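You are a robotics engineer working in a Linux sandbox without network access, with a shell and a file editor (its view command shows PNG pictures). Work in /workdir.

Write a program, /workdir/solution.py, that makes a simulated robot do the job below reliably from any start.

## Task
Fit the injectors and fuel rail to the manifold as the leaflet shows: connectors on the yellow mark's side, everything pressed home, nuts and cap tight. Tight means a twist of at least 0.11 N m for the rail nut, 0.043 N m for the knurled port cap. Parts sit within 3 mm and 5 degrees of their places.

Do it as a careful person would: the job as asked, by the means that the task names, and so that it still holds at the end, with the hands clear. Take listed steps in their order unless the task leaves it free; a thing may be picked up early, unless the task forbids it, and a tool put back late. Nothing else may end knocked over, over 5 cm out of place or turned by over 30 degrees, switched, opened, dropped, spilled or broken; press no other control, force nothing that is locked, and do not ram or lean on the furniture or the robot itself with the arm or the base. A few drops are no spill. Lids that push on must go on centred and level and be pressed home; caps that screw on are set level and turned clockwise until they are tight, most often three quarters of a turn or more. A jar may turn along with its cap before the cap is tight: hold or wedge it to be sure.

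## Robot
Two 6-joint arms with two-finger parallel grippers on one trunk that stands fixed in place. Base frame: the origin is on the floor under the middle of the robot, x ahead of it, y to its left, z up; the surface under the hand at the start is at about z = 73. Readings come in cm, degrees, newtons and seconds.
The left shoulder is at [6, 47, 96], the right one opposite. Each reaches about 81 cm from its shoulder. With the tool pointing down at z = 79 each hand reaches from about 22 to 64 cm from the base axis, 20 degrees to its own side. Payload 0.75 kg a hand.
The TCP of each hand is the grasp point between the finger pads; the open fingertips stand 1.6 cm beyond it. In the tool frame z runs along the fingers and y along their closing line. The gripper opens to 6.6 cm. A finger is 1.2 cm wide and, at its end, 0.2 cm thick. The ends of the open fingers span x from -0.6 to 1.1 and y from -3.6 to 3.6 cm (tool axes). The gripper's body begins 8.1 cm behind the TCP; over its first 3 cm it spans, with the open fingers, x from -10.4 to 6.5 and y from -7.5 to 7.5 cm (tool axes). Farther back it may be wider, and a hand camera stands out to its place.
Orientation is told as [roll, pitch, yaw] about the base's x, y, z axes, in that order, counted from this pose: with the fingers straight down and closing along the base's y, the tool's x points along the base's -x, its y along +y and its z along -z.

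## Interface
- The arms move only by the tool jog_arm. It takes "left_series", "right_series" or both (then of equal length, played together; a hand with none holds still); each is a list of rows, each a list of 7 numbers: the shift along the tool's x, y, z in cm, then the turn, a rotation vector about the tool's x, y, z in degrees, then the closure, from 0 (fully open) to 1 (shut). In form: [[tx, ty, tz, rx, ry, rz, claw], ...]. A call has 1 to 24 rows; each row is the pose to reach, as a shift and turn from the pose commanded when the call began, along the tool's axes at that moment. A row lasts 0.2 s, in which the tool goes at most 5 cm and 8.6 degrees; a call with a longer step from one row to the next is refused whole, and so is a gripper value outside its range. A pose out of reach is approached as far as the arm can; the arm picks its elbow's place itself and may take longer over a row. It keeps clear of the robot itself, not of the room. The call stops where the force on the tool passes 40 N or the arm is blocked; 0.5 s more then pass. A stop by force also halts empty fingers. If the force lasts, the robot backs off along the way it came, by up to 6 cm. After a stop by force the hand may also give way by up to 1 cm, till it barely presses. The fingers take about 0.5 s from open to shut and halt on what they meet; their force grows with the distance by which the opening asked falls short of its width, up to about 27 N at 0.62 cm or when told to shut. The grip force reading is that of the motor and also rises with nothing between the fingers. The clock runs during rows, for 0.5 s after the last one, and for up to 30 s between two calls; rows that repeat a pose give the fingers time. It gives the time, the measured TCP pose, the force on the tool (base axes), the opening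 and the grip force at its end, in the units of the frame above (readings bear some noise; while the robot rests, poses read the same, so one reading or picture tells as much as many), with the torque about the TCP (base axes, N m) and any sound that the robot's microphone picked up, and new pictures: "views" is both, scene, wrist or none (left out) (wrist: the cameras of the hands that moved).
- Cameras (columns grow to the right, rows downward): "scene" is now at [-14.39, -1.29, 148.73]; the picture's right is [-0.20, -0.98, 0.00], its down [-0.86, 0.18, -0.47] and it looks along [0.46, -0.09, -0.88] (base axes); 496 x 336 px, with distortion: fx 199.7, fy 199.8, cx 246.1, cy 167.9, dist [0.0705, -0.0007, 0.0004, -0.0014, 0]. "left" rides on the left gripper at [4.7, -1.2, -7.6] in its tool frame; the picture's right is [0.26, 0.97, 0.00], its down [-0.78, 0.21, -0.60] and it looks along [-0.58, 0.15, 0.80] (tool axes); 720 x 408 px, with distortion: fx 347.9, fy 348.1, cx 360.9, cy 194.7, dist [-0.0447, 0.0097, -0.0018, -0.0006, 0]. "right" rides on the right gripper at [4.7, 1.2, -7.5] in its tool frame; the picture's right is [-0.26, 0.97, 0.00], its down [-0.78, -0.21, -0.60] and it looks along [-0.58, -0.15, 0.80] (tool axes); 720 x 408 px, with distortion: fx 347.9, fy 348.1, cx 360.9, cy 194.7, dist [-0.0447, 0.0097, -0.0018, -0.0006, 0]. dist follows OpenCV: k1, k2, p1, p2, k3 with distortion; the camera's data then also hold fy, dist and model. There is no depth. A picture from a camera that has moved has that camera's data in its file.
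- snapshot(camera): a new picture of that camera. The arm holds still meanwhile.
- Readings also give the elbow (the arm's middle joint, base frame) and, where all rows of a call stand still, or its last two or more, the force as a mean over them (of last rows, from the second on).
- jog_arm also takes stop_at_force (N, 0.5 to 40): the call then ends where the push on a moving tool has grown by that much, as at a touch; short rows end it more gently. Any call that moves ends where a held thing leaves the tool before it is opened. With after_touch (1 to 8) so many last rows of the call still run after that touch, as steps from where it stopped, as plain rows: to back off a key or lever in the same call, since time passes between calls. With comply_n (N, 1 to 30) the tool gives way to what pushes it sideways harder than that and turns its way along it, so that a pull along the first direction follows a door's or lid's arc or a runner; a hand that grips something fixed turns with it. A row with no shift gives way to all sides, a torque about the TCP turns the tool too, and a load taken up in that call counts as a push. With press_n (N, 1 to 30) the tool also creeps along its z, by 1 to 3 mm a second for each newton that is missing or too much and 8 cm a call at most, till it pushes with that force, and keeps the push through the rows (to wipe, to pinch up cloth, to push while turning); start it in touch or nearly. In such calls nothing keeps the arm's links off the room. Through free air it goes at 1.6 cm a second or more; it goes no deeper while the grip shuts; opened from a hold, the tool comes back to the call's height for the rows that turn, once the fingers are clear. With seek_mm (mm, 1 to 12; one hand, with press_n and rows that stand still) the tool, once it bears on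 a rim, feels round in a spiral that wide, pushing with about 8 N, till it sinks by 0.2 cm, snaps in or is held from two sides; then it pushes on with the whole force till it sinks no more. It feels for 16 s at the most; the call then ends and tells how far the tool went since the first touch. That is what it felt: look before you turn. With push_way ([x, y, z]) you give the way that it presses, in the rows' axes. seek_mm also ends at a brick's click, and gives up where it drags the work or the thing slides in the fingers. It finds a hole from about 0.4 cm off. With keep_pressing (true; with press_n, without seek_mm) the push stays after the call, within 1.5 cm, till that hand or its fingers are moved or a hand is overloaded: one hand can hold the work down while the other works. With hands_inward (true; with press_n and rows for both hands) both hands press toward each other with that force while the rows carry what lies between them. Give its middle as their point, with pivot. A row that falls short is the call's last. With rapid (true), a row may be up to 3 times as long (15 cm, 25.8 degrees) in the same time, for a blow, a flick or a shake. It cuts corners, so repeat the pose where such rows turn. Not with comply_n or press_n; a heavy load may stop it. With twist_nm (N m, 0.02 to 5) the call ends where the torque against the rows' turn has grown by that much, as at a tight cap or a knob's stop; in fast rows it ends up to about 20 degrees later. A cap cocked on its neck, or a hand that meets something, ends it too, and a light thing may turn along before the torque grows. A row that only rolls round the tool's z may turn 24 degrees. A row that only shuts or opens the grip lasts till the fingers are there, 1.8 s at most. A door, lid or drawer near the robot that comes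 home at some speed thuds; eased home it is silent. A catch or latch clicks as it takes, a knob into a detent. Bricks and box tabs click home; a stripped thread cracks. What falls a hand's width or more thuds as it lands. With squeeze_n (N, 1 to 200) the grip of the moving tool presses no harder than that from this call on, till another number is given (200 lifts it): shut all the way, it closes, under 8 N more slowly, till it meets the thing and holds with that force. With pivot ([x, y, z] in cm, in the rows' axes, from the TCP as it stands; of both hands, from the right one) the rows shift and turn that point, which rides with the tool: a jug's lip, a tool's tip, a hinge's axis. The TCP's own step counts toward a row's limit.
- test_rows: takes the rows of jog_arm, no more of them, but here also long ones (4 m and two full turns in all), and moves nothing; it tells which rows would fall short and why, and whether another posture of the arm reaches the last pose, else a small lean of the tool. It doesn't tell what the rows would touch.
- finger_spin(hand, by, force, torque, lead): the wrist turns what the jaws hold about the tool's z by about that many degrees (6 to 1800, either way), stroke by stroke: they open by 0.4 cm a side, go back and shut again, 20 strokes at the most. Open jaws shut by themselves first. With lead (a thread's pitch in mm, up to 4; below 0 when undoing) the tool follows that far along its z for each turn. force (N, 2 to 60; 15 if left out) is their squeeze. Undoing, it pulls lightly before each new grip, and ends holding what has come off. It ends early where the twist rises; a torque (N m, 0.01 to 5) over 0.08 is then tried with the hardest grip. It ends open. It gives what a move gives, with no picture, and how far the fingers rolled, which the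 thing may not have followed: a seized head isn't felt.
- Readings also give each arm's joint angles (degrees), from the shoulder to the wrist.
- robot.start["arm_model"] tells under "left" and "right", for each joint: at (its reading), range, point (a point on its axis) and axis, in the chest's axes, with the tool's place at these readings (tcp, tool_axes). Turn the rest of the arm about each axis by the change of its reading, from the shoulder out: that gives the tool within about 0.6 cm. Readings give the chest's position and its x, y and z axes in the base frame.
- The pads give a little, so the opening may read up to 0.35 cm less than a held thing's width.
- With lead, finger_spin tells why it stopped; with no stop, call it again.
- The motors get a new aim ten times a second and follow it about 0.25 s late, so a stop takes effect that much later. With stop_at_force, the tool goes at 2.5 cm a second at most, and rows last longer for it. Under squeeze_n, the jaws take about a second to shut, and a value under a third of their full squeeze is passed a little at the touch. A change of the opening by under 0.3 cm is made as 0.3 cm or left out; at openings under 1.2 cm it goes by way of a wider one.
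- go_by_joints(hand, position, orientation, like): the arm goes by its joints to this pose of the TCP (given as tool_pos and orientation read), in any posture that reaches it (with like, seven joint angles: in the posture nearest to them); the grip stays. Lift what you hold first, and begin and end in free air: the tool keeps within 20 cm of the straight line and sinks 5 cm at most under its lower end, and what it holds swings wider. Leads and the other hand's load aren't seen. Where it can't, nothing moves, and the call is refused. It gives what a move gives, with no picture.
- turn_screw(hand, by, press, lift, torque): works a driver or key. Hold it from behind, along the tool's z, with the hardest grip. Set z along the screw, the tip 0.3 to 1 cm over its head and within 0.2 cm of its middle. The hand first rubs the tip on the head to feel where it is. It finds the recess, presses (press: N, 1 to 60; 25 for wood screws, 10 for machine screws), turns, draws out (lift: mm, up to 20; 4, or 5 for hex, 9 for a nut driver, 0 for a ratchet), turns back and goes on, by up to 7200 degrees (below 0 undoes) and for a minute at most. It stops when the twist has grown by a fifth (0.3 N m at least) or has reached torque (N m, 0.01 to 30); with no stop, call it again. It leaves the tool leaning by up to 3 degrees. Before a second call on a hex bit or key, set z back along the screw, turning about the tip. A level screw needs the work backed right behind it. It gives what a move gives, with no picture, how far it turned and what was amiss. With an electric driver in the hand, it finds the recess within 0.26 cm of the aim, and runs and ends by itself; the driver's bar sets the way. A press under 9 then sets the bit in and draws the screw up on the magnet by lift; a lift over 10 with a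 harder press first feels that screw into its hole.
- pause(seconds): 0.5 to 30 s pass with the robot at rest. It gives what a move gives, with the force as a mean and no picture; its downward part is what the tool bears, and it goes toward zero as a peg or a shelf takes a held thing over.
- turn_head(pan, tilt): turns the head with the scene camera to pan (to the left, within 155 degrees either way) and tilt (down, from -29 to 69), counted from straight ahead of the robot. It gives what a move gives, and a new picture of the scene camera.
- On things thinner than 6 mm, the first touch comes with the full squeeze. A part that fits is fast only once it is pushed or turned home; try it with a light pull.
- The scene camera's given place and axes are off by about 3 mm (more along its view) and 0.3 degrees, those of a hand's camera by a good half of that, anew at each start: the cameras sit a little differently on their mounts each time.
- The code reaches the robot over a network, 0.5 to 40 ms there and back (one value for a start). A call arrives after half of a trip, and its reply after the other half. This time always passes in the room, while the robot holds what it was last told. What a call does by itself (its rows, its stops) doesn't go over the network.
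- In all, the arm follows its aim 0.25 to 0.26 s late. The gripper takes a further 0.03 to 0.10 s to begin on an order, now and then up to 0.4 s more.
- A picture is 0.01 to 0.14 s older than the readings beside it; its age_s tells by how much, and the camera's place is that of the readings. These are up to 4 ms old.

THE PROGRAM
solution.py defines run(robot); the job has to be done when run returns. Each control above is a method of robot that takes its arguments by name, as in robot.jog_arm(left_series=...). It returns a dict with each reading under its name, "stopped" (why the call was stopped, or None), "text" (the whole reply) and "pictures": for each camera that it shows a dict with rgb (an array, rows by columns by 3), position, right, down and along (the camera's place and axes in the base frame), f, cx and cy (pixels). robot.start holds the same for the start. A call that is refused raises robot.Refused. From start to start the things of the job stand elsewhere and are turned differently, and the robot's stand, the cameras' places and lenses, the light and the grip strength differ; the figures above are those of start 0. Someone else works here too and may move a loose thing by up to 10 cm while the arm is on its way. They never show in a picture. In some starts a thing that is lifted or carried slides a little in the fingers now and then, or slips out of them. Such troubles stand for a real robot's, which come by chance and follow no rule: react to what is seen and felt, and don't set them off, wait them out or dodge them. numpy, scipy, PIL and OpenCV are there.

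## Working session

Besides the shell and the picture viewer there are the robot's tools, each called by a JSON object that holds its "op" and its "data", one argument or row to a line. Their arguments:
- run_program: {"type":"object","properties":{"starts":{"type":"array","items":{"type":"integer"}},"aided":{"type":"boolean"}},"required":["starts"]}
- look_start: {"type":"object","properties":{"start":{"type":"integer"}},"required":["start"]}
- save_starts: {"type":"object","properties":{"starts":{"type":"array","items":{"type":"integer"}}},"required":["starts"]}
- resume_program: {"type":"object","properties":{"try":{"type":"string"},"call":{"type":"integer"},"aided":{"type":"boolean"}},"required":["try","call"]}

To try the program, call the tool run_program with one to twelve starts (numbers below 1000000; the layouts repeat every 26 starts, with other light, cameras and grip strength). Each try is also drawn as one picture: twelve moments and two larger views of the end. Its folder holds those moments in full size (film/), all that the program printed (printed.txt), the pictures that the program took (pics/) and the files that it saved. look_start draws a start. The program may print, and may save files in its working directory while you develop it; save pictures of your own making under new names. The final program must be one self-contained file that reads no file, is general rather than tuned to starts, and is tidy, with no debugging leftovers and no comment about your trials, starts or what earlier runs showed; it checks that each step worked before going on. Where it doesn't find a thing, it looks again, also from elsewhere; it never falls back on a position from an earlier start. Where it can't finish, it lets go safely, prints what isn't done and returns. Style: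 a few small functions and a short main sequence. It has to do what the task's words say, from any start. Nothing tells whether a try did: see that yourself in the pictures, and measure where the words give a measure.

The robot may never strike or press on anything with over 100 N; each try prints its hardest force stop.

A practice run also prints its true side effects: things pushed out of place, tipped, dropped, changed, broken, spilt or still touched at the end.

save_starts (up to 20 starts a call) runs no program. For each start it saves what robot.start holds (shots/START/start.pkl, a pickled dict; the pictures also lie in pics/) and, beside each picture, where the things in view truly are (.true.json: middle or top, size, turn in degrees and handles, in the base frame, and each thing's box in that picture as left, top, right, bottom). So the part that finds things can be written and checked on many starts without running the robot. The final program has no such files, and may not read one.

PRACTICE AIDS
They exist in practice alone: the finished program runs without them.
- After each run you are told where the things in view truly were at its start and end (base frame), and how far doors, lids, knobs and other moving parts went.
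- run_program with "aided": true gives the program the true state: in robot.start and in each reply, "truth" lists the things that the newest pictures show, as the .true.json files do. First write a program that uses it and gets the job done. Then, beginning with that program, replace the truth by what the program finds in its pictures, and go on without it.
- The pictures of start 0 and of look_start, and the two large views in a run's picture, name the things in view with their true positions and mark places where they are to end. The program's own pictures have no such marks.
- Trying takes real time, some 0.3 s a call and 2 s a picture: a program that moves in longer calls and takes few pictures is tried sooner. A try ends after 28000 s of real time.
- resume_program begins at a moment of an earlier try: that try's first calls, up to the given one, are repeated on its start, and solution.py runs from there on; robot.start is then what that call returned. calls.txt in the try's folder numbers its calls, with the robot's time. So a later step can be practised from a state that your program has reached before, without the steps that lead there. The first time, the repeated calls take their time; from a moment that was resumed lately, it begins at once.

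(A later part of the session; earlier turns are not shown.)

```bash
cd /workdir && cat src/a_geometry.py src/b_shapes.py src/d_kinds.py
```

```text
"""Fit seals, injectors, spacers, rail, nuts, regulator and cap to the manifold.

Lengths are in cm and angles in degrees. A pose is a 4 x 4 matrix, and most helpers take
whole stacks of them. Every part is found by fitting a model of it to the pictures.
"""
from dataclasses import dataclass
from functools import cached_property, lru_cache, partial
from itertools import islice, product
from typing import Callable

import cv2
import numpy as np
from scipy.optimize import least_squares
from scipy.spatial.transform import Rotation

TABLE = 73.0
UP = np.array([0.0, 0.0, 1.0])
EYE = np.eye(4)
RANDOM = np.random.default_rng(0)


class Trouble(Exception):
    """A step did not work out."""


# ---------------------------------------------------------------- poses

def unit(v):
    return v / np.linalg.norm(v, axis=-1, keepdims=True)


def at(*place):
    """A shift, given as x, y, z or as one array of points."""
    p = np.asarray(place[0], float) if len(place) == 1 else np.stack(np.broadcast_arrays(*place), -1)
    T = np.tile(EYE, p.shape[:-1] + (1, 1))
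    T[..., :3, 3] = p
    return T


def lifted(height, T):
    return at(0, 0, height) @ T


def turn(vector):
    """A turn, given as a rotation vector."""
    vector = np.asarray(vector, float)
    T = at(np.zeros(vector.shape))
    R = Rotation.from_rotvec(vector.reshape(-1, 3), degrees=True).as_matrix()
    T[..., :3, :3] = R.reshape(vector.shape + (3,))
    return T


def rx(angle):
    return turn(np.multiply.outer(angle, (1, 0, 0)))


def ry(angle):
    return turn(np.multiply.outer(angle, (0, 1, 0)))


def rz(angle):
    return turn(np.multiply.outer(angle, (0, 0, 1)))


def inv(T):
    return np.linalg.inv(T)


def carry(T, points):
    return np.asarray(points, float) @ np.swapaxes(T[..., :3, :3], -1, -2) + \
        (T[..., None, :3, 3] if np.ndim(points) > 1 else T[..., :3, 3])


def twist(x, pivot=(0, 0, 0)):
    """A turn by x[:3] about the pivot, then a shift by x[3:]."""
    return at(pivot + x[..., 3:]) @ turn(x[..., :3]) @ at(np.negative(pivot))


def rotation_of(T):
    return Rotation.from_matrix(T[..., :3, :3]).as_rotvec(degrees=True)


def yaw_of(T):
    return np.degrees(np.arctan2(T[..., 1, 0], T[..., 0, 0]))


def tilt_of(T):
    return np.degrees(np.arccos(np.clip(T[..., 2, 2], -1, 1)))


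def apart(a, b):
    return np.linalg.norm(np.subtract(a, b), axis=-1)


def score_of(fit):
    return fit[1]


def grid(*axes):
    """All combinations of the given values, one column for each."""
    return np.array(list(product(*axes)), float).T


DOWN = ry(180)


# ---------------------------------------------------------------- models of the things

class Shape:
    """Coloured cylinders and boxes, with the edges that they show in a picture."""

    def __init__(self, step):
        self.step, self.solids, self.lines, self.flanks = step, [], [], []

    def spread(self, length, least=2):
        n = max(least, round(length / self.step))
        return (np.arange(n) + 0.5) / n

    def line(self, a, b):
        t = self.spread(apart(a, b))
        self.lines.append((a + np.outer(t, b - a), np.tile(unit(b - a), (len(t), 1))))

    def circle(self, T, radius):
        around = T @ rz(360 * self.spread(6.3 * radius, 12))
        self.lines.append((carry(around, (radius, 0, 0)), around[:, :3, 1]))

    def cylinder(self, colour, radius, z0, z1, T=EYE, rims=(0, 1), flanks=True):
        self.solids.append((colour, T @ at(0, 0, (z0 + z1) / 2), np.array([radius, radius, (z1 - z0) / 2]), True))
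        for end in rims:
            self.circle(T @ at(0, 0, (z0, z1)[end]), radius)
        if flanks:
            along = T @ at(0, 0, z0 + (z1 - z0) * self.spread(z1 - z0))
            self.flanks.append((along[:, :3, 3], T[:3, 2], radius))

    def box(self, colour, low, high, T=EYE, edges=True):
        self.solids.append((colour, T @ at(np.add(low, high) / 2), np.subtract(high, low) / 2, False))
        corners = carry(T, list(product(*zip(low, high))))
        for i, bit in product(range(8), (1, 2, 4)):
            if edges and not i & bit:
                self.line(corners[i], corners[i + bit])

    def distance(self, points):
        """Distance of points from the surface, negative inside."""
        best = np.full(points.shape[:-1], np.inf)
        for _, T, half, is_round in self.solids:
            p = np.abs((points - T[:3, 3]) @ T[:3, :3])
            d = np.stack([np.hypot(p[..., 0], p[..., 1]), p[..., 2]], -1) - half[1:] if is_round else p - half
            best = np.minimum(best, np.linalg.norm(np.maximum(d, 0), axis=-1) + np.minimum(d.max(-1), 0))
        return best

    def hides(self, points, eye, grow=-0.03):
        """Which of the points the shape hides from the eye."""
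        hidden = np.zeros(points.shape[:-1], bool)
        for _, T, half, is_round in self.solids:
            half = half + grow
            p, d = (points - T[:3, 3]) @ T[:3, :3], (eye - points) @ T[:3, :3] + 1e-9
            a, b = (-half - p) / d, (half - p) / d
            enter, leave = np.minimum(a, b).max(-1), np.maximum(a, b).min(-1)
            if is_round:
                A, B = (d[..., :2] ** 2).sum(-1), (p * d)[..., :2].sum(-1)
                root = np.sqrt(np.maximum(B * B - A * ((p[..., :2] ** 2).sum(-1) - half[0] ** 2), 0))
                enter, leave = np.maximum(enter, (-B - root) / A), np.minimum(leave, (root - B) / A)
            hidden |= np.maximum(enter, 0) < np.minimum(leave, 1)
        return hidden

    def edges(self, eye):
        """Points on the edges seen from the eye, and the edges' directions."""
        lines = list(self.lines)
        for (middle, axis, radius), sign in product(self.flanks, (1, -1)):
            out = eye - middle[0] - axis * (axis @ (eye - middle[0]))
            k = min(radius / np.linalg.norm(out), 1)
            offset = radius * (k * unit(out) + sign * np.sqrt(1 - k * k) * np.cross(axis, unit(out)))
            lines.append((middle + offset, np.tile(axis, (len(middle), 1))))
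        points, ways = map(np.concatenate, zip(*lines))
        seen = ~self.hides(points, eye)
        return points[seen], ways[seen]

    @cached_property
    def skin(self):
        """Points all over the surface, with their normals and colours."""
        points, normals, colours = [], [], []
        for colour, T, half, is_round in self.solids:
            faces = half.prod() / half
            n = int(8 * faces.sum() / self.step ** 2) + 8
            p, normal = RANDOM.uniform(-1, 1, (n, 3)), np.eye(3)[RANDOM.choice(3, n, p=faces / faces.sum())]
            normal *= np.sign(p)
            p = np.where(normal != 0, normal, p)
            if is_round:
                p[:, :2] = unit(p[:, :2]) * np.abs(p[:, :2]).max(1, keepdims=True)
                normal[:, :2] = p[:, :2] * (normal[:, 2:] == 0)
            points.append(carry(T, p * half))
            normals.append(normal @ T[:3, :3].T)
            colours.append(np.full(n, list(COLOURS).index(colour)))
        points, normals, colours = map(np.concatenate, (points, normals, colours))
        keep = RANDOM.permutation(np.flatnonzero(self.distance(points + 0.02 * normals) > 0))
        return points[keep], normals[keep], colours[keep]

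    @cached_property
    def hulls(self):
        """The corners of each solid."""
        rim = np.concatenate([carry(rz(np.arange(0, 360, 30)), (1, 0, z)) for z in (-1, 1)])
        cube = grid(*[(-1, 1)] * 3).T
        return [carry(T, half * (rim if is_round else cube)) for _, T, half, is_round in self.solids]

    @cached_property
    def corners(self):
        return np.concatenate(self.hulls)

    @cached_property
    def bounds(self):
        return self.corners.min(0), self.corners.max(0)

    @cached_property
    def middle(self):
        return np.mean(self.bounds, 0)


PORTS = at(0, np.array([-12, -4, 4, 12]), 0)
STUDS = at(4.2, np.array([-8, 8]), 0)
PORT_TOP, POST_TOP, STUD_TOP = 4.33, 8.97, 13.25
RAIL_TOP, RAIL_END = 3.3, 14.3


def manifold_shape():
    s = Shape(0.4)
    s.box("grey", (-3.4, -16.33, 0), (11.38, 16.33, 0.75))
    s.box("light", (-2.04, -15.55, 0.75), (2.19, 15.55, 2.45))
    s.box("yellow", (-2.06, -2.42, 1.6), (-1.08, 2.42, 2.47))
    s.cylinder("light", 2.2, -13.4, 13.4, at(9.21, 0, 2.67) @ rx(90))
    for port in PORTS:
        s.cylinder("light", 1.47, 2.45, PORT_TOP, port)
        s.circle(port @ at(0, 0, PORT_TOP), 1.02)
        s.cylinder("light", 1.7, 2.19, 9.21, port @ at(0, 0, 2.33) @ ry(90), rims=())
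    for stud in STUDS:
        s.cylinder("light", 1.2, 0.75, POST_TOP, stud, rims=(1,))
        s.cylinder("grey", 0.38, POST_TOP, STUD_TOP, stud)
    for x, y in product((-2.42, 10.75), (-15.54, 15.54)):
        s.cylinder("light", 0.49, 0.75, 0.98, at(x, y, 0), rims=(1,), flanks=False)
    return s


def rail_shape():
    s = Shape(0.3)
    s.box("red", (-1.1, -15.8, 1.4), (1.1, 15.8, RAIL_TOP - 0.3))
    s.box("red", (-0.83, -15.55, 1.1), (0.83, 15.55, RAIL_TOP))
    for port in PORTS:
        s.cylinder("red", 1.05, 0, 1.2, port, rims=(0,))
    for stud in STUDS:
        s.box("red", (-3.37, -1.2, RAIL_TOP - 0.5), (1.2, 1.2, RAIL_TOP), stud)
        s.circle(stud @ at(0, 0, RAIL_TOP), 0.43)
    s.cylinder("red", 1.08, RAIL_TOP, 4.5, at(0, -RAIL_END, 0))
    s.circle(at(0, -RAIL_END, 4.5), 0.8)
    s.cylinder("brass", 0.7, RAIL_TOP, 3.7, at(0, RAIL_END, 0))
    s.cylinder("brass", 0.38, 3.7, 4.7, at(0, RAIL_END, 0))
    s.cylinder("grey", 0.33, 15.8, 17.55, at(0, 0, 2.3) @ rx(-90))
    return s


def injector_shape():
    s = Shape(0.15)
    s.cylinder("grey", 0.43, 0, 1.75, rims=(0,))
    s.cylinder("grey", 0.83, 1.75, 3.1, rims=(0,))
    s.cylinder("glossy", 0.84, 3.1, 5.25)
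    s.cylinder("glossy", 0.52, 5.25, 6.85, rims=())
    s.cylinder("glossy", 0.42, 6.85, 7.0, rims=(1,), flanks=False)
    s.cylinder("blue", 0.66, 6.24, 6.52)
    s.box("green", (-2.8, -0.72, -0.56), (-0.42, 0.72, 0.56), at(0, 0, 3.92) @ ry(20))
    return s


def regulator_shape():
    s = Shape(0.2)
    s.cylinder("grey", 0.52, 0, 1.3, rims=(0,))
    s.cylinder("dark", 0.66, 0.3, 0.56)
    s.cylinder("brass", 1.81, 1.3, 3.55)
    s.cylinder("brass", 2.07, 2.27, 2.53)
    s.cylinder("brass", 1.3, 3.55, 4.05, rims=(1,), flanks=False)
    s.cylinder("brass", 0.24, 4.05, 5.15)
    return s


def ring_shape(colour, radius, height, hole=None):
    s = Shape(0.12)
    s.cylinder(colour, radius, 0, height)
    for z in (0, height) if hole else ():
        s.circle(at(0, 0, z), hole)
    return s


def nut_shape():
    s = ring_shape("brass", 0.88, 0.18)
    s.cylinder("brass", 0.73, 0.18, 0.97, rims=(1,))
    s.cylinder("grey", 0.6, 0.8, 1.0, rims=(), flanks=False)
    s.circle(at(0, 0, 1.0), 0.42)
    return s


def cap_shape():
    s = ring_shape("dark", 0.77, 1.42)
    s.cylinder("glossy", 0.72, 1.42, 1.45, rims=(), flanks=False)
    s.circle(EYE, 0.4)
    return s


def board_shape():
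    s = Shape(0.4)
    s.box("wood", (-2.6, -12.25, 0), (2.6, 12.25, 2.35))
    return s


def leaflet_shape(height=28.2):
    """The front of a tent card; its origin is under the middle of the front edge."""
    s = Shape(1.0)
    s.box("white", (0, -21, 0), (0.2, 21, height), ry(20))
    return s


def with_table(s, front, side, back):
    """The shape with a strip of the table before it and at either side."""
    s.box("table", (front - 3, -side, 0), (front, side, 0.01), edges=False)
    for y in (-side - 5, side):
        s.box("table", (front, y, 0), (back, y + 5, 0.01), edges=False)
    return s


# ---------------------------------------------------------------- the kinds of things, and where they are

PAD_X, TIP_Z = 0.37, 1.65       # middle of the fingertips' edge, in the tool frame


class Hold:
    """A place where a thing can be pinched across the z axis of a frame, and the tool poses that do so.

    The fingertips reach past the place by at most depth, and along the axis by at most below.
    """

    def __init__(self, frame, width, below=9, depth=0.45, sides=(0,)):
        pitch, roll, side = grid(np.arange(0, 151, 7.5), (0, 180), sides)
        sin, cos = np.sin(np.radians(pitch)), np.cos(np.radians(pitch))
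        deep = np.clip((below - 0.5 * sin) / np.maximum(cos, 0.1), 0.2, depth)
        self.grips = frame @ rz(side) @ ry(-pitch) @ DOWN @ rz(roll) @ at(-PAD_X, 0, deep - TIP_Z)
        self.width = width


@dataclass(eq=False)
class Kind:
    name: str
    shape: Shape
    colour: str                 # the colour by which it is spotted
    count: int = 1
    rests: tuple = (EYE,)       # the ways it can lie on the table
    holds: tuple = ()           # for fitting it
    spare_holds: tuple = ()     # only for moving it on the table
    steady: int = 1             # how many of the rests are fit to put it down in
    squeeze: float = 200
    is_round: bool = True

    @cached_property
    def size(self):
        return apart(*self.shape.bounds)

    @cached_property
    def patch(self):
        """Middle and visible area of the part that has the telling colour."""
        points, _, colours = self.shape.skin
        points = points[colours == list(COLOURS).index(self.colour)]
        return points.mean(0), len(points) * self.shape.step ** 2 / 4

    def strewn(self, n, rests=None):
        """So many poses at rest on the table, about the origin, turned at random."""
        rests = np.array(self.rests if rests is None else rests) @ at(-self.shape.middle * UP)
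        rests = at(0, 0, TABLE - carry(rests, self.shape.corners)[..., 2].min(1)) @ rests
        return rz(RANDOM.uniform(0, 360, n)) @ RANDOM.choice(rests, n)


TWO_WAYS, THREE_WAYS = (EYE, rx(90)), (EYE, rx(90), rx(180))
MANIFOLD = Kind("manifold", manifold_shape(), "yellow")
LEAFLET = Kind("leaflet", leaflet_shape(), "white")
BOARD = Kind("board", board_shape(), "wood")
RAIL = Kind("rail", rail_shape(), "red", is_round=False,
            holds=[Hold(at(0, y, 2.4), 2.2, depth=0.6 if y else 1.1, sides=(90, -90)) for y in range(-4, 5)])
REGULATOR = Kind("regulator", regulator_shape(), "brass", 1, rx((78, 107, 90, 45, 135, 0)),
                 [Hold(at(0, 0, 2.4), 4.15, depth=0.9)], steady=2)
INJECTOR = Kind("injector", injector_shape(), "green", 4, (rx(90), rx(-90), ry(-62), EYE),
                [Hold(at(0, 0, 6.3), 1.25, sides=range(0, 360, 15))],
                [Hold(at(0, 0, 2.45), 1.65, depth=0.35, sides=(75, 90, 105, -75, -90, -105)),
                 Hold(at(0, 0, 0.8), 0.85, depth=0.3, sides=(60, 75, 90, 105, 120, -60, -75, -90, -105, -120)),
                 Hold(at(0, 0, 3.92) @ ry(110) @ at(0, 0, -2), 1.1, depth=0.35, sides=(90, -90))],
                steady=2, is_round=False)
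SEAL = Kind("seal", ring_shape("orange", 0.915, 1.08, 0.455), "orange", 4, TWO_WAYS,
            [Hold(at(0, 0, 0.85), 1.85, 0.38)], squeeze=4)
SPACER = Kind("spacer", ring_shape("light", 0.9, 2.45, 0.41), "light", 2, TWO_WAYS, [Hold(at(0, 0, 1.7), 1.8)])
NUT = Kind("nut", nut_shape(), "brass", 2, THREE_WAYS, [Hold(at(0, 0, 0.68), 1.5, 0.42)], steady=2)
CAP = Kind("cap", cap_shape(), "glossy", 1, THREE_WAYS, [Hold(at(0, 0, 1.0), 1.55, 0.6)], steady=2)
LOOSE = (RAIL, BOARD, REGULATOR, INJECTOR, SEAL, SPACER, NUT, CAP)


@dataclass(eq=False)
class Thing:
    kind: Kind
    pose: np.ndarray
    fitted: bool = False
    setbacks: int = 0

    @property
    def shape(self):
        return self.kind.shape

    @property
    def middle(self):
        return carry(self.pose, self.shape.middle)


def base_plate():
    s = Shape(10)
    s.box("dark", (-30, -70, TABLE), (18, 70, 83.5))
    s.box("dark", (-30, -70, TABLE), (12, 70, 104))
    return Thing(Kind("base", s, "dark"), EYE, True)


def clearance(things, points, radii, cap=3.0, floor=TABLE):
    """The least gap, up to cap, between the table or the things and each set of balls."""
    gaps = np.minimum(points[..., 2] - floor, cap + radii)
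    low, high = points.reshape(-1, 3).min(0), points.reshape(-1, 3).max(0)
    for thing in things:
        corners = carry(thing.pose, thing.shape.corners)
        a, b = corners.min(0) - cap - radii.max(), corners.max(0) + cap + radii.max()
        if (a < high).all() and (b > low).all():
            near = ((points > a) & (points < b)).all(-1)
            gaps[near] = np.minimum(gaps[near], thing.shape.distance(carry(inv(thing.pose), points[near])))
    return (gaps - radii).min(-1)


def share_of(colour, views, masks, points):
    """For each set of points, the share of their sightings that has this colour."""
    total = count = 0
    for view, mask in zip(views, masks):
        v, u, seen = view.cells(view.project(points))
        weights = seen * mask[v, u] / apart(points, view.eye) * 40
        total += (weights * cv2.dilate(view.shows(colour), np.ones((5, 5)))[v, u]).mean(-1)
        count += weights.mean(-1)
    return total / (count + 0.5)


def spots(kind, views, things):
    """Places where the pictures agree on a new patch of the kind's colour, the surest first."""
    telling = kind in (INJECTOR, SEAL, RAIL)
    known = [t for t in things if not telling or t.kind in (kind, LEAFLET)]
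    masks = [np.all([view.free] + [view.without(t.shape.hulls, t.pose) for t in known], 0) for view in views]
    heights = TABLE + np.arange(0.5, 9 if telling else 4, 0.35)
    places = []
    for view, mask in zip(views, masks):
        _, _, stats, middles = cv2.connectedComponentsWithStats(view.shows(kind.colour) * mask)
        rays = np.stack([view.on_level(middles, z) for z in heights], 1)
        size = stats[:, cv2.CC_STAT_AREA] * (apart(rays[:, 0], view.eye) / view.focus[0]) ** 2 / kind.patch[1]
        places.append(rays[(size > 0.12) & (size < 3) & (np.abs(rays[:, 0, :2] - (54, 0)) < (31, 70)).all(1)])
    places = np.concatenate(places)
    sure = share_of(kind.colour, views, masks, places[:, :, None]) - 0.01 * (heights - TABLE)
    places, sure = places[np.arange(len(places)), sure.argmax(1)], sure.max(1)
    ring = carry(rz(np.arange(0, 360, 30)), (min(kind.size, 6), 0, 0))
    sure *= np.minimum(2 * share_of("table", views, masks, places[:, None] * (1, 1, 0) + TABLE * UP + ring) + 0.4 * telling, 1)
    while len(places) and sure.max() > 0.25:
        near = apart(places, places[sure.argmax()]) < 0.4 * kind.size + 0.6
        yield np.average(places[near], 0, np.maximum(sure[near], 0) ** 4)
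        places, sure = places[~near], sure[~near]


def best_views(views, place, size, things):
    """The few pictures that show most of what is at this place."""
    around = place + RANDOM.uniform((-1, -1, 0), (1, 1, 0.3), (40, 3)) * size / 3
    worth = np.array([(v.sees(around) & ~hidden(around, v.eye, things)).mean() ** 3 / (apart(v.eye, place) + 15)
                      for v in views])
    return [views[k] for k in np.argsort(-worth)[:4] if worth[k] > 0.2 * worth.max()]


def resting_fits(kind, views, place, things):
    """For each way of resting with the telling patch near this place, the poses whose edges match best."""
    heights, steps = np.arange(0, 6, 0.25), np.linspace(-0.1, 0.1, 9) * kind.size
    column = place * (1, 1, 0) + np.outer(TABLE + heights + 0.1, UP)
    ground = heights[np.argmax(clearance(things, column[:, None], np.zeros(1)) > 0)]
    shifts = at(place * (1, 1, 0) + grid(steps, steps, (ground,)).T)
    for rest in kind.rests:
        yaws = np.arange(0, 360, 360 if kind.is_round and abs(rest[2, 2]) > 0.99 else 70 / kind.size)
        T = kind.strewn(1, [rest])
        groups = shifts @ rz(yaws)[:, None] @ at(-carry(T, kind.patch[0]) * (1, 1, 0)) @ T
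        scores = np.array([sum(edge_scores(view, kind.shape, poses) for view in views) for poses in groups])
        yield from (groups[k, scores[k].argmax()] for k in np.argsort(-scores.max(1))[:2])


def locate(kind, views, place, things):
    """The pose and the score of a thing of this kind whose telling patch is seen near the place."""
    views, n, spread = best_views(views, place, kind.size, things), 1000, 0.06 * kind.size + 0.1
    if not views:
        return EYE, -1.0
    doubts = np.array([(0.4, 0.4, 8, spread, spread, 0.1), (15, 15, 10, spread, spread, spread)])
    starts = []
    for leaning in (0, 1) if kind.size < 10 else (0,):
        poses = kind.strewn(n)
        aside = place - carry(poses, kind.patch[0]) + RANDOM.normal(size=(n, 3)) * spread
        starts.append((search(views, kind.shape, at(aside * (1, 1, leaning)) @ poses, doubts[leaning])[0], leaning))
    if kind.size < 10:
        starts += [(T, 0) for T in resting_fits(kind, views[:2], carry(starts[0][0], kind.patch[0]), things)]

    def refined(T, leaning):
        T, match = fit_edges(views, kind.shape, T, doubts[leaning] / 2, blockers=things, reaches=(6, 4, 3))
        usual = apart(T[2, :3], kind.rests[0][2, :3]) < 0.3 or kind in (INJECTOR, REGULATOR)
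        is_free = clearance(things, carry(T, [kind.shape.middle]), np.zeros(1)) > 0.3
        score = colour_scores(views, kind.shape, T[None], exact=True)[0]
        return T, score * match * (1 - 0.15 * leaning) * (1 if usual else 0.7) * is_free

    fits = sorted((refined(*start) for start in starts), key=score_of)[-3:]
    return max(fits + [refined(T, 1) for T, _ in fits], key=score_of)


def find(kind, views, things, mistakes=()):
    """Add the missing things of this kind, as far as the pictures show them."""
    missing, found = kind.count - sum(t.kind is kind for t in things), []
    for place in islice(spots(kind, views, things), 2 * missing + 5) if missing and views else ():
        T, score = locate(kind, views, place, things)
        new = Thing(kind, T)
        twins = [fit for fit in found if apart(fit[0].middle, new.middle) < 1.3]
        if score > 0.11 and all(apart(t.middle, new.middle) > 1.3 for t in mistakes):
            found = [fit for fit in found if fit not in twins] + [max(twins + [(new, score)], key=score_of)]
        if sum(score > 0.3 for _, score in found) == missing:
            break
    things += [thing for thing, _ in sorted(found, key=score_of, reverse=True)[:missing]]
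    note("find", kind.name, "missing", missing, np.sort([f[1] for f in found])[::-1][:6]) if missing else 0


def find_upright(views, shape, xs, ys):
    """Search the table for a big thing that roughly faces the robot; gives its pose and score."""
    x, y, yaw = grid(xs, ys, np.arange(-24, 25, 12))
    poses = at(x, y, TABLE) @ rz(yaw)
    scores = np.concatenate([colour_scores(views, shape, part) for part in np.array_split(poses, 10)])
    return search(views, shape, poses[np.argsort(-scores)[:200]], np.array((0.01, 0.01, 5, 1.2, 1.2, 0.01)))


def find_manifold(views):
    """The manifold's pose, and how well its edges match there."""
    shape, doubt = with_table(manifold_shape(), -3.4, 16.4, 11), (0.01, 0.01, 3, 1, 1, 0.01)
    poses = [find_upright(views, shape, np.arange(x, x + 9, 2), np.arange(-45, 46, 2.5))[0] for x in (28, 38, 48, 58)]
    return max((fit_edges(views, MANIFOLD.shape, T, doubt, reaches=(5, 3)) for T in poses), key=score_of)


def find_leaflet(views, manifold):
    """The pose of the leaflet, which stands somewhere behind the manifold, and its score."""
    x, y, _ = manifold.pose[:3, 3]
    foot = with_table(leaflet_shape(2.5), 0, 21, 3)
    return find_upright(views, foot, x + np.arange(14, 36, 1.5), y + np.arange(-30, 31, 3))
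```

```bash
cd /workdir && cat src/e_arm.py src/f_bench.py
```

```text
# ---------------------------------------------------------------- an arm with its hand and camera

LIMITS = np.array([(-120, 120), (-95, 66), (24, 170), (-135, 135), (10, 122), (-172, 172)])
PLAY = np.array([0.12, 0.9, 0.35, 0.15, 0.2, 0.15])      # how far each joint trails its aim
STIFFNESS = np.array([1, 4, 3.3, 0.45, 1.2, 0.2])      # N m for each degree
UPPER_ARM, FOREARM, HAND = at(5.955, 0, 30), at(0, 0, 30), at(0, 0, 19.98)
WIDE = 6.6
TOUCH = 11      # an upward force that the joints' friction does not explain


def finger_hulls(opening):
    """Convex pieces of the two fingers, as the hand's camera sees them."""
    blade = [(0.87, 0.04, 1.78), (-0.12, 0, 1.66), (-2.54, 0.67, -5), (2.07, 2.95, -4.5), (-2.54, 3.5, -5),
             (2.4, 0.6, -4.5)]
    hump = [(x, y, z) for x, z in ((3.2, -4.9), (3.5, -5.7), (3, -6.7), (0, -7), (0, -5)) for y in (0.6, 3)]
    return [np.add(piece, (0, opening / 2, 0)) * (1, side, 1) for piece in (blade, hump) for side in (1, -1)]


def finger_shape(opening):
    s = Shape(0.15)
    for a, b, c, d in (blade[:4] for blade in finger_hulls(opening)[:2]):
        for start, end in ((a, b), (b, b + 0.7 * (c - b)), (a, a + 0.6 * (d - a))):
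            s.line(start, end)
    return s


@lru_cache
def hand_balls(opening):
    """Balls that fill the hand, with a margin that grows away from the fingertips: their middles and radii."""
    balls = []
    for back in (0.1, 0.4, 0.7, 1.1, 1.6, 2.2, 3, 4, 5.2, 6.6, 8):
        r = min(0.08 + 0.18 * back, 1.5)
        low, high = -0.12 - 0.36 * back + 0.8 * r, 0.87 + 0.24 * back + (back > 6) * 0.8 - 0.8 * r
        for x, side in product(np.linspace(low, high, 3), (1, -1)):
            balls.append((x, side * (opening / 2 + r + 0.08 * back), TIP_Z - back, r + 0.06 * back))
    balls += [(x, y, z, 2.8) for x, y, z in product(np.linspace(-8.7, 4.8, 5), np.linspace(-5.8, 5.8, 4), (-9.8, -13))]
    balls += [(0, 0, z, 5.5) for z in (-17, -22)]
    return np.array(balls)[:, :3], np.array(balls)[:, 3]


class Arm:
    def __init__(self, robot, side, things, sounds):
        self.robot, self.side, self.things, self.sounds = robot, side, things, sounds
        self.sign = 1 if side == "left" else -1
        self.shoulder = np.array([6, 47 * self.sign, 96.0])
        self.errors = np.zeros(18)      # of the joints' zeros, the shoulder's place and the tool's
        self.sightings = []
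        self.opening, self.is_shut, self.held, self.grip = WIDE, False, None, EYE
        self.read(robot.start)
        self.aim = self.read_pose
        self.mount = inv(self.read_pose) @ View(robot.start["pictures"][side]).pose

    # ------------------------------------------------ kinematics

    def forward(self, q, errors=np.zeros(18)):
        a = np.moveaxis(q + errors[:6], -1, 0)
        return (at(self.shoulder) @ twist(errors[6:12]) @ rz(a[0]) @ ry(a[1]) @ UPPER_ARM @ ry(a[2]) @ FOREARM
                @ rz(a[3]) @ ry(a[4]) @ rz(a[5]) @ HAND @ twist(errors[12:]))

    def backward(self, T, errors=np.zeros(18)):
        """Joint angles for a pose; where it is out of reach, the elbow comes out straight."""
        T = inv(at(self.shoulder) @ twist(errors[6:12])) @ T @ inv(HAND @ twist(errors[12:]))
        x, y, z = np.moveaxis(T[..., :3, 3], -1, 0)
        upper, crook, fore = np.hypot(5.955, 30), np.arctan2(5.955, 30), FOREARM[2, 3]
        bend = np.arccos(np.clip((x * x + y * y + z * z - upper ** 2 - fore ** 2) / (2 * upper * fore), -1, 1))
        rise = np.arctan2(np.hypot(x, y), z) - np.arctan2(fore * np.sin(bend), upper + fore * np.cos(bend))
        q = [np.degrees(a) for a in (np.arctan2(y, x), rise - crook, bend + crook)]
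        M = ry(-q[1] - q[2]) @ rz(-q[0]) @ T
        q += [np.degrees(np.arctan2(M[..., 1, 2], M[..., 0, 2])), tilt_of(M),
              np.degrees(np.arctan2(M[..., 2, 1], -M[..., 2, 0]))]
        return np.stack(q, -1) - errors[:6]

    def joints(self, T):
        return self.backward(T, self.errors)

    def margin(self, T):
        """Degrees left to the nearest joint limit; negative if the pose cannot be taken."""
        q = self.joints(T)
        return np.minimum(q - LIMITS[:, 0], LIMITS[:, 1] - q).min(-1)

    @property
    def pose(self):
        return self.forward(self.q, self.errors)

    def room(self, poses, opening=None, skip=(), cap=3.0):
        """The gap that the hand, with what it holds, has at each pose."""
        points, radii = hand_balls(round(self.opening if opening is None else opening, 1))
        if self.held and self.held not in skip:
            load = carry(inv(self.grip), self.held.shape.skin[0][:80])
            points, radii = np.r_[points, load], np.r_[radii, np.zeros(len(load))]
        things = [t for t in self.things if t is not self.held and t not in skip]
        return clearance(things, carry(poses, points), radii, cap)

    # ------------------------------------------------ moves

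    def read(self, reply):
        self.reply = reply
        roll, pitch, yaw = reply[self.side + "_orientation"]
        self.read_pose = at(reply[self.side + "_tool_pos"]) @ rz(yaw) @ ry(pitch) @ rx(roll) @ DOWN
        self.q = self.backward(self.read_pose)
        self.width, self.force = reply[self.side + "_grip_width"], np.array(reply[self.side + "_contact_force"])
        self.sounds += [line for line in reply["text"].splitlines() if line.startswith("heard")]

    def send(self, aims, **options):
        """One call that takes the commanded pose through these aims."""
        claw = 1.0 if self.is_shut else 1 - self.opening / WIDE
        steps = inv(self.aim) @ aims
        rows = np.c_[steps[:, :3, 3], rotation_of(steps), np.full(len(aims), claw)]
        self.read(self.robot.jog_arm(**{self.side + "_series": rows.tolist()}, **options))
        self.aim = self.read_pose if self.reply["stopped"] else aims[-1]
        if self.held:
            self.held.pose = self.pose @ inv(self.grip)
            if self.width < 0.55 * self.opening:
                lost, self.held = self.held, None
                raise Trouble(f"the {lost.kind.name} slipped from the fingers")

    def nudge(self, *shifts, **options):
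        """Shift the commanded pose, row by row, without turning it."""
        self.send(at(np.array(shifts)) @ self.aim, **options)

    def follow(self, path, pace=3.5, **options):
        """Take the joints along a dense path, with each aim a little ahead to make up for friction."""
        aims, changes = [self.backward(self.aim)], np.diff(np.r_[[self.q], path], axis=0)
        lead = aims[0] - self.q
        for q, change in zip(path, changes):
            lead = np.clip(lead + 12 * PLAY * change, -PLAY, PLAY)
            aims.append(q + lead)
        poses = self.forward(np.array(aims))
        steps = inv(poses[:-1]) @ poses[1:]
        effort = np.cumsum(np.maximum(np.linalg.norm(steps[:, :3, 3], axis=1) / pace,
                                      np.linalg.norm(rotation_of(steps), axis=1) / min(7.5, 4 * pace)))
        marks = np.linspace(0, effort[-1], int(effort[-1]) + 2)[1:]
        aims = np.array([np.interp(marks, np.r_[0, effort], joint) for joint in np.transpose(aims)]).T
        for part in np.array_split(self.forward(aims), (len(aims) + 23) // 24):
            self.send(part, **options)
            if self.reply["stopped"] and "twist_nm" in options:
                return
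            if self.reply["stopped"]:
                raise Trouble(f"the {self.side} arm was stopped: {self.reply['stopped']}")
        self.aim = self.forward(aims[-1] + 0.5 * (np.abs(lead) == PLAY) * (self.q - path[-1]))

    def slide(self, T, pace=1.5, **options):
        """Move the tool in a straight line."""
        start, share = self.pose, np.linspace(0, 1, 21)[1:, None]
        way = np.r_[rotation_of(T @ inv(start)), T[:3, 3] - start[:3, 3]]
        path = twist(share * way, start[:3, 3]) @ start
        if self.margin(path).min() < min(self.margin(start), 0) - 6:
            raise Trouble(f"the {self.side} arm cannot reach that far")
        self.follow(self.joints(path), pace, **options)

    def settle(self, T, within=0.07):
        """Come down to the pose again and again, each joint from one side, till the readings agree with it.

        Where the hand bears on something, it stays just above that.
        """
        if apart(self.pose[:3, 3], T[:3, 3]) > 0.9 or np.abs(self.joints(T) - self.q).max() > 3:
            self.slide(T)
        trail = []  # dbg
        for gain in (0.9, 0.5, 0.4, 0.3, 0.3):
            goal = self.joints(T)
            side = np.where(self.joints(lifted(-1, T)) > goal - 0.03, 1, -1)
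            back = side * (2 * PLAY + (0.3, 0.7, 0.4, 0.3, 0.3, 0.2))
            self.send(self.forward(goal + side * PLAY - np.outer((1, 1, 0.4, 0), back)))
            miss = (self.pose - T)[:3, 3]
            trail.append(-self.force[2] if self.force[2] > TOUCH else np.linalg.norm(miss * (1, 1, 0.5)))  # dbg
            if self.force[2] > TOUCH or self.reply["stopped"]:
                T = lifted(miss[2] + 0.1, T)
                continue
            self.aim = at(gain * miss) @ self.aim
            if np.linalg.norm(miss * (1, 1, 0.5)) < within:
                break
        note("settle" if trail[-1] < 2 * within and min(trail) > 0 else "UNSETTLED", np.array(trail))

    def push(self, point, force, give):
        """Push straight down at a point of the hand or its load, which may sink by give, or till something snaps.

        Gives the lowest height that the tool has reached.
        """
        start, aim, idle = self.pose, self.backward(self.aim), np.clip(self.force[2], 2, 6)
        levers = np.degrees(carry(self.forward(self.q + 0.01 * np.eye(6), self.errors) @ inv(start), point) - point)
        wanted, sounds, lowest = 0, len(self.sounds), start[2, 3]
        trail = []  # dbg
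        for _ in range(12):
            wanted += min(4, force + idle - self.force[2])
            sunk = np.clip(start[2, 3] - self.pose[2, 3] + 0.15, 0, give)
            level = aim + self.joints(lifted(-sunk, start)) - self.joints(start)
            self.send(self.forward(np.tile(level - wanted * levers[:, 2] / STIFFNESS, (3, 1))))
            trail.append((round(self.force[2] - idle), start[2, 3] - self.pose[2, 3]))  # dbg
            lowest = min(lowest, self.pose[2, 3])
            is_hard = self.force[2] - idle > force - 1 or np.linalg.norm(self.force) > 35
            if is_hard or self.reply["stopped"] or len(self.sounds) > sounds:
                break
        note("push", idle, *np.array(trail).T, (self.pose - start)[:2, 3], self.force)
        if not self.reply["stopped"]:
            self.send(self.forward(level - np.outer((0.6, 0.2, 0), wanted * levers[:, 2] / STIFFNESS)))
        return lowest

    def travel(self, T, opening=None):
        """Rise clear of things, then go to a pose by the joints, lifting the arm over whatever is in the way."""
        opening = opening or self.opening
        rises = lifted(np.arange(0, 13, 1.5), self.pose)
        rises = rises[:max(1, np.argmin(np.r_[self.margin(rises) > -3, False]))]
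        k = self.room(rises, max(self.opening, opening), cap=1.5).round(2).argmax()
        if k:
            self.slide(rises[k])
        goal, lift = self.joints(T), np.array([0, -7, 0, 0, 0, 0])
        need = min(2.5, *self.room(np.array([self.pose, T]), opening)) - 0.2
        routes = []
        for up, down in sorted(product(range(6), repeat=2), key=sum):
            stops = [self.q, self.q + up * lift, goal + down * lift, goal]
            path = np.concatenate([np.linspace(a, b, int(np.abs(b - a).max() / 1.5) + 2)[1:]
                                   for a, b in zip(stops, stops[1:])])
            routes.append((self.room(self.forward(path, self.errors), opening).min(), path))
            if routes[-1][0] > need:
                break
        room, path = max(routes, key=lambda route: route[0])
        note("travel room", room, need) if room < 1 else 0
        if room < min(need, 0.3):
            raise Trouble(f"the {self.side} arm has no free way")
        self.opening = opening
        self.follow(path, 2.5 if self.held else 3.5)
        if apart(self.pose[:3, 3], T[:3, 3]) > 3:
            raise Trouble(f"the {self.side} arm fell short of its goal")

    def swing(self, centre, angle, rise=0.0, **options):
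        """Turn the tool about the upright line through a point."""
        share = np.linspace(0, 1, 25)[1:, None]
        self.follow(self.joints(twist(share * (0, 0, angle, 0, 0, rise), centre) @ self.pose), 2, **options)

    def fingers(self, opening, squeeze=200):
        """Open to this width, or with 0 shut with this force."""
        self.opening, self.is_shut = opening or self.opening, not opening
        self.send(np.array([self.aim] * 4), squeeze_n=squeeze)
        self.opening = opening or self.width

    def effort(self, poses, opening, skip=()):
        """How awkward it is to work at each tool pose; infinite if it cannot be done."""
        cost = np.full(poses.shape[:-2], np.inf)
        good = poses[..., 2, 2] < -0.5
        T = poses[good]
        margin = np.min([self.margin(T), self.margin(lifted(3, T)), self.margin(T @ at(0, 0, -5))], 0)
        room = np.full(len(T), -1.0)
        if (margin > 0).any():
            room[margin > 0] = self.room(T[margin > 0], opening, skip, 0.4)
        cramped = np.select([room < -0.5, room < -0.15], [np.inf, 6]) + 8 * (0.4 - room) ** 2
        cost[good] = np.maximum(1 - margin / 20, 0) ** 2 + cramped
        return cost

    def stroke_effort(self, poses, opening, skip, count):
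        """The worst effort on the way from each pose through the next count poses, which go round in a circle."""
        cost = self.effort(poses, opening, skip)
        if count:
            q = self.joints(poses)
            cost += (np.abs(np.roll(q, -1, -3) - q).max(-1) / 45) ** 4
        return np.max([np.roll(cost, -k, -2) for k in range(count + 1)], 0)

    def park(self):
        self.travel(at(27, 55 * self.sign, 103) @ DOWN, WIDE)

    # ------------------------------------------------ looking

    def snap(self):
        view = View(self.robot.snapshot(camera=self.side)["pictures"][self.side])
        view.pose = self.pose @ self.mount
        view.free = view.without(finger_hulls(self.width), self.pose)
        view.q = self.q
        return view

    def views_from(self, T):
        """A picture from this pose, or none if the hand does not get there."""
        try:
            self.travel(T, WIDE)
        except Trouble as trouble:
            note("no view", trouble)
            return []
        return [self.snap()]

    def viewpoints(self, point, distance, least_room=2.5):
        """Tool poses from which the camera has the point in clear sight, just past the fingertips."""
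        lean, aside, roll = grid((-20, 0, 18, 35, 50), (-20, 0, 20), range(-180, 180, 45))
        toward = point - self.shoulder
        poses = rz(np.degrees(np.arctan2(toward[1], toward[0]))) @ ry(-lean) @ rx(aside) @ DOWN @ rz(roll)
        eye = self.mount[:3, 3]
        poses = at(point) @ poses @ at(-eye - distance * unit((PAD_X, 0, 3.0) - eye))
        eyes = carry(poses, eye)
        poses = poses[(self.margin(poses) > 8) & (unit(eyes - point)[:, 2] > 0.55)]
        if len(poses):
            poses = poses[self.room(poses, WIDE, cap=least_room + 1) > least_room]
        return poses

    def fit_mount(self, views):
        """Find how the camera truly sits on the hand, from where it shows the open fingers."""
        for view in views:
            view.pose, view.free = self.mount, np.ones_like(view.free)
        fingers, _ = fit_edges(views, finger_shape(WIDE), EYE, (0.17, 0.17), self.mount[:3, 3],
                               reaches=(24, 16, 10, 6, 4, 3))
        self.mount = inv(fingers) @ self.mount

    def sight(self, view, manifold):
        """Learn the arm's errors from where a picture shows the manifold."""
        T, tool, known = manifold.pose, self.forward(view.q, self.errors)[:3, 3], len(self.sightings)
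        view.pose = self.forward(view.q, self.errors) @ self.mount
        if known < 4:
            turns = np.r_[[(0, 0, 0)], grid(*[np.linspace(-8, 8, 21)] * 3).T] / (1 if known < 2 else 2)
            poses = at(tool) @ turn(turns) @ at(-tool) @ T
            T = poses[edge_scores(view, manifold.shape, poses).argmax()]
        T, match = fit_edges([view], manifold.shape, T, (2, 0.7), tool, reaches=(12, 8, 5, 3, 3))
        points = view.outline(manifold.shape, T)[0]
        if match < 0.5 or len(points) < 200:
            return
        points = points[RANDOM.permutation(len(points))[:20]]
        self.sightings.append((view.q, carry(manifold.pose @ inv(T), points), unit(carry(inv(view.pose), points))))
        q, points, rays = map(np.array, zip(*self.sightings))
        doubt = np.repeat((1, 4, 0.5, 1.5, 0.1, 0.15), 3)

        def misfit(errors):
            seen = unit(carry(inv(self.forward(q, errors) @ self.mount), points))
            return np.r_[(seen - rays).ravel() / 0.005, errors / doubt]

        self.errors = least_squares(misfit, self.errors, loss="soft_l1").x


# ---------------------------------------------------------------- getting to know the bench

class Bench:
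    """The robot, its arms and all that it knows to be on the table."""

    def __init__(self, robot):
        self.robot, self.things, self.sounds = robot, [base_plate()], []
        self.arms = [Arm(robot, side, self.things, self.sounds) for side in ("left", "right")]
        self.busy = None        # the arm that is over the table
        self.work = None        # the part that is being fitted

    def all(self, kind):
        return [thing for thing in self.things if thing.kind is kind]

    def others(self, thing):
        return [other for other in self.things if other is not thing]

    @property
    def manifold(self):
        return self.all(MANIFOLD)[0]

    def use(self, arm):
        """Only one arm is over the table at a time."""
        if self.busy not in (None, arm):
            self.busy.park()
        self.busy = arm
        return arm

    def overview(self):
        """Find the big things with the head's camera."""
        for arm in self.arms:
            arm.park()
        for pan, tilt in ((0, 50), (-12, 44), (12, 56)):
            views = [View(self.robot.turn_head(pan=pan, tilt=tilt)["pictures"]["scene"])]
            T, match = find_manifold(views)
            if match > 0.56:
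                self.things.append(Thing(MANIFOLD, T, True))
                L, score = find_leaflet(views, self.manifold)
                note("overview", T[:3, 3], match, L[:3, 3], yaw_of(L), score)
                self.things.append(Thing(LEAFLET, L, True))
                return
        raise Trouble("the manifold was not found")

    def calibrate(self, arm):
        """Look at the manifold in many postures, to learn where the hand truly is."""
        self.use(arm)
        targets = carry(self.manifold.pose, grid((2,), (0, 6 * arm.sign), (4,)).T)
        postures = arm.joints(np.concatenate([arm.viewpoints(target, 30, 6) for target in targets]))
        q = postures * (1, 1, 1, 1.5, 1.5, 0.7)
        novelty, views = 1000 - apart(q, np.median(q, 0)), []
        for _ in range(18):
            k = novelty.argmax()
            novelty = np.minimum(novelty, apart(q, q[k]))
            for view in arm.views_from(arm.forward(postures[k], arm.errors)):
                if not views:
                    arm.fit_mount([arm.snap()])
                arm.sight(view, self.manifold)
                views.append(view)
            if len(arm.sightings) == 9:
                break
        else:
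            raise Trouble(f"the {arm.side} camera does not make out the manifold")
        note(arm.side, len(views), arm.errors[:12])
        for view in views:
            view.pose = arm.forward(view.q, arm.errors) @ arm.mount
        return views

    def scan(self, arm):
        """Pictures that show this arm's half of the table twice over."""
        self.use(arm)
        cells = grid(np.arange(23, 78, 3), np.arange(0, 62, 3) * arm.sign, (TABLE + 1,)).T
        cells = cells[apart(cells[:, :2], arm.shoulder[:2]) < 78]
        cells = RANDOM.permutation(cells[clearance(self.things, cells[:, None], np.zeros(1)) > 0.5])
        poses = np.concatenate([arm.viewpoints(cell, 34) for cell in cells[::9]])
        probe, views = arm.snap(), []

        def shown(camera):
            probe.pose = camera
            return probe.sees(cells) & (apart(cells, probe.eye) < 50) & (unit(probe.eye - cells)[:, 2] > 0.5)

        sights = np.array([shown(T @ arm.mount) for T in poses])
        counts = np.zeros(len(cells))
        for _ in range(12):
            gains = sights @ np.select([counts == 0, counts == 1], [1, 0.4])
            k = gains.argmax()
            if gains[k] < 5:
                break
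            for view in arm.views_from(poses[k]):
                views.append(view)
                counts += shown(view.pose) & ~hidden(cells, view.eye, self.things)
            sights[apart(poses[:, :3, 3], poses[k, :3, 3]) < 6] = False
        return views

    def survey(self):
        self.overview()
        views = [view for arm in self.arms for view in self.calibrate(arm) + self.scan(arm)]
        for kind in LOOSE:
            find(kind, views, self.things)

    def look(self, point, distance, skip=None, count=2):
        """Close pictures of a point from different sides, by the arm that is nearest to it."""
        for arm in sorted(self.arms, key=lambda a: apart(a.shoulder, point) - 12 * (a is self.busy)):
            poses = arm.viewpoints(point, distance)
            eyes = carry(poses, arm.mount[:3, 3])
            clear = np.array([not hidden(point[None], eye, self.others(skip), 0.4)[0] for eye in eyes], bool)
            if clear.sum() > 3 or len(poses) > 20:
                break
        else:
            return self.look(point, distance + 5, skip, count) if distance < 40 else []
        self.use(arm)
        rays, views = unit(eyes - point), []
        cost = 100 * (1 - rays[:, 2]) + 200 * ~clear
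        for _ in range(count):
            k = (cost + 0.3 * np.abs(arm.joints(poses) - arm.q).max(1)).argmin()
            views += arm.views_from(poses[k])
            cost += 300 * np.maximum(0.6 - apart(rays, rays[k]), 0)
        return views

    def inspect(self, thing):
        """Look closely at a loose thing to learn its pose; tells whether it is there."""
        kind = thing.kind
        views = self.look(thing.middle, 14 + 0.5 * kind.size, thing)
        T, score = locate(kind, views, carry(thing.pose, kind.patch[0]), self.others(thing))
        if score > 0.19:
            thing.pose = T
        note("inspect", kind.name, score, T[:3, 3], tilt_of(T), tell(thing))
        return score > 0.19

    def seek(self, kind, near):
        """A loose thing of this kind; one that is not where it was is sought nearby, then all over the table."""
        views, mistakes = [], []
        for _ in range(5):
            if all(thing.fitted for thing in self.all(kind)):
                views = views or [view for arm in self.arms for view in self.scan(arm)]
                find(kind, views, self.things, mistakes[1:])
            loose = [thing for thing in self.all(kind) if not thing.fitted]
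            if not loose:
                break
            thing = min(loose, key=lambda t: (t.setbacks, t is not self.work, apart(t.middle, near)))
            if self.inspect(thing):
                return thing
            self.things.remove(thing)
            find(kind, self.look(np.r_[thing.middle[:2], TABLE + 1], 30, count=3), self.things, mistakes)
            mistakes.append(thing)
        raise Trouble(f"no loose {kind.name} was found")
```

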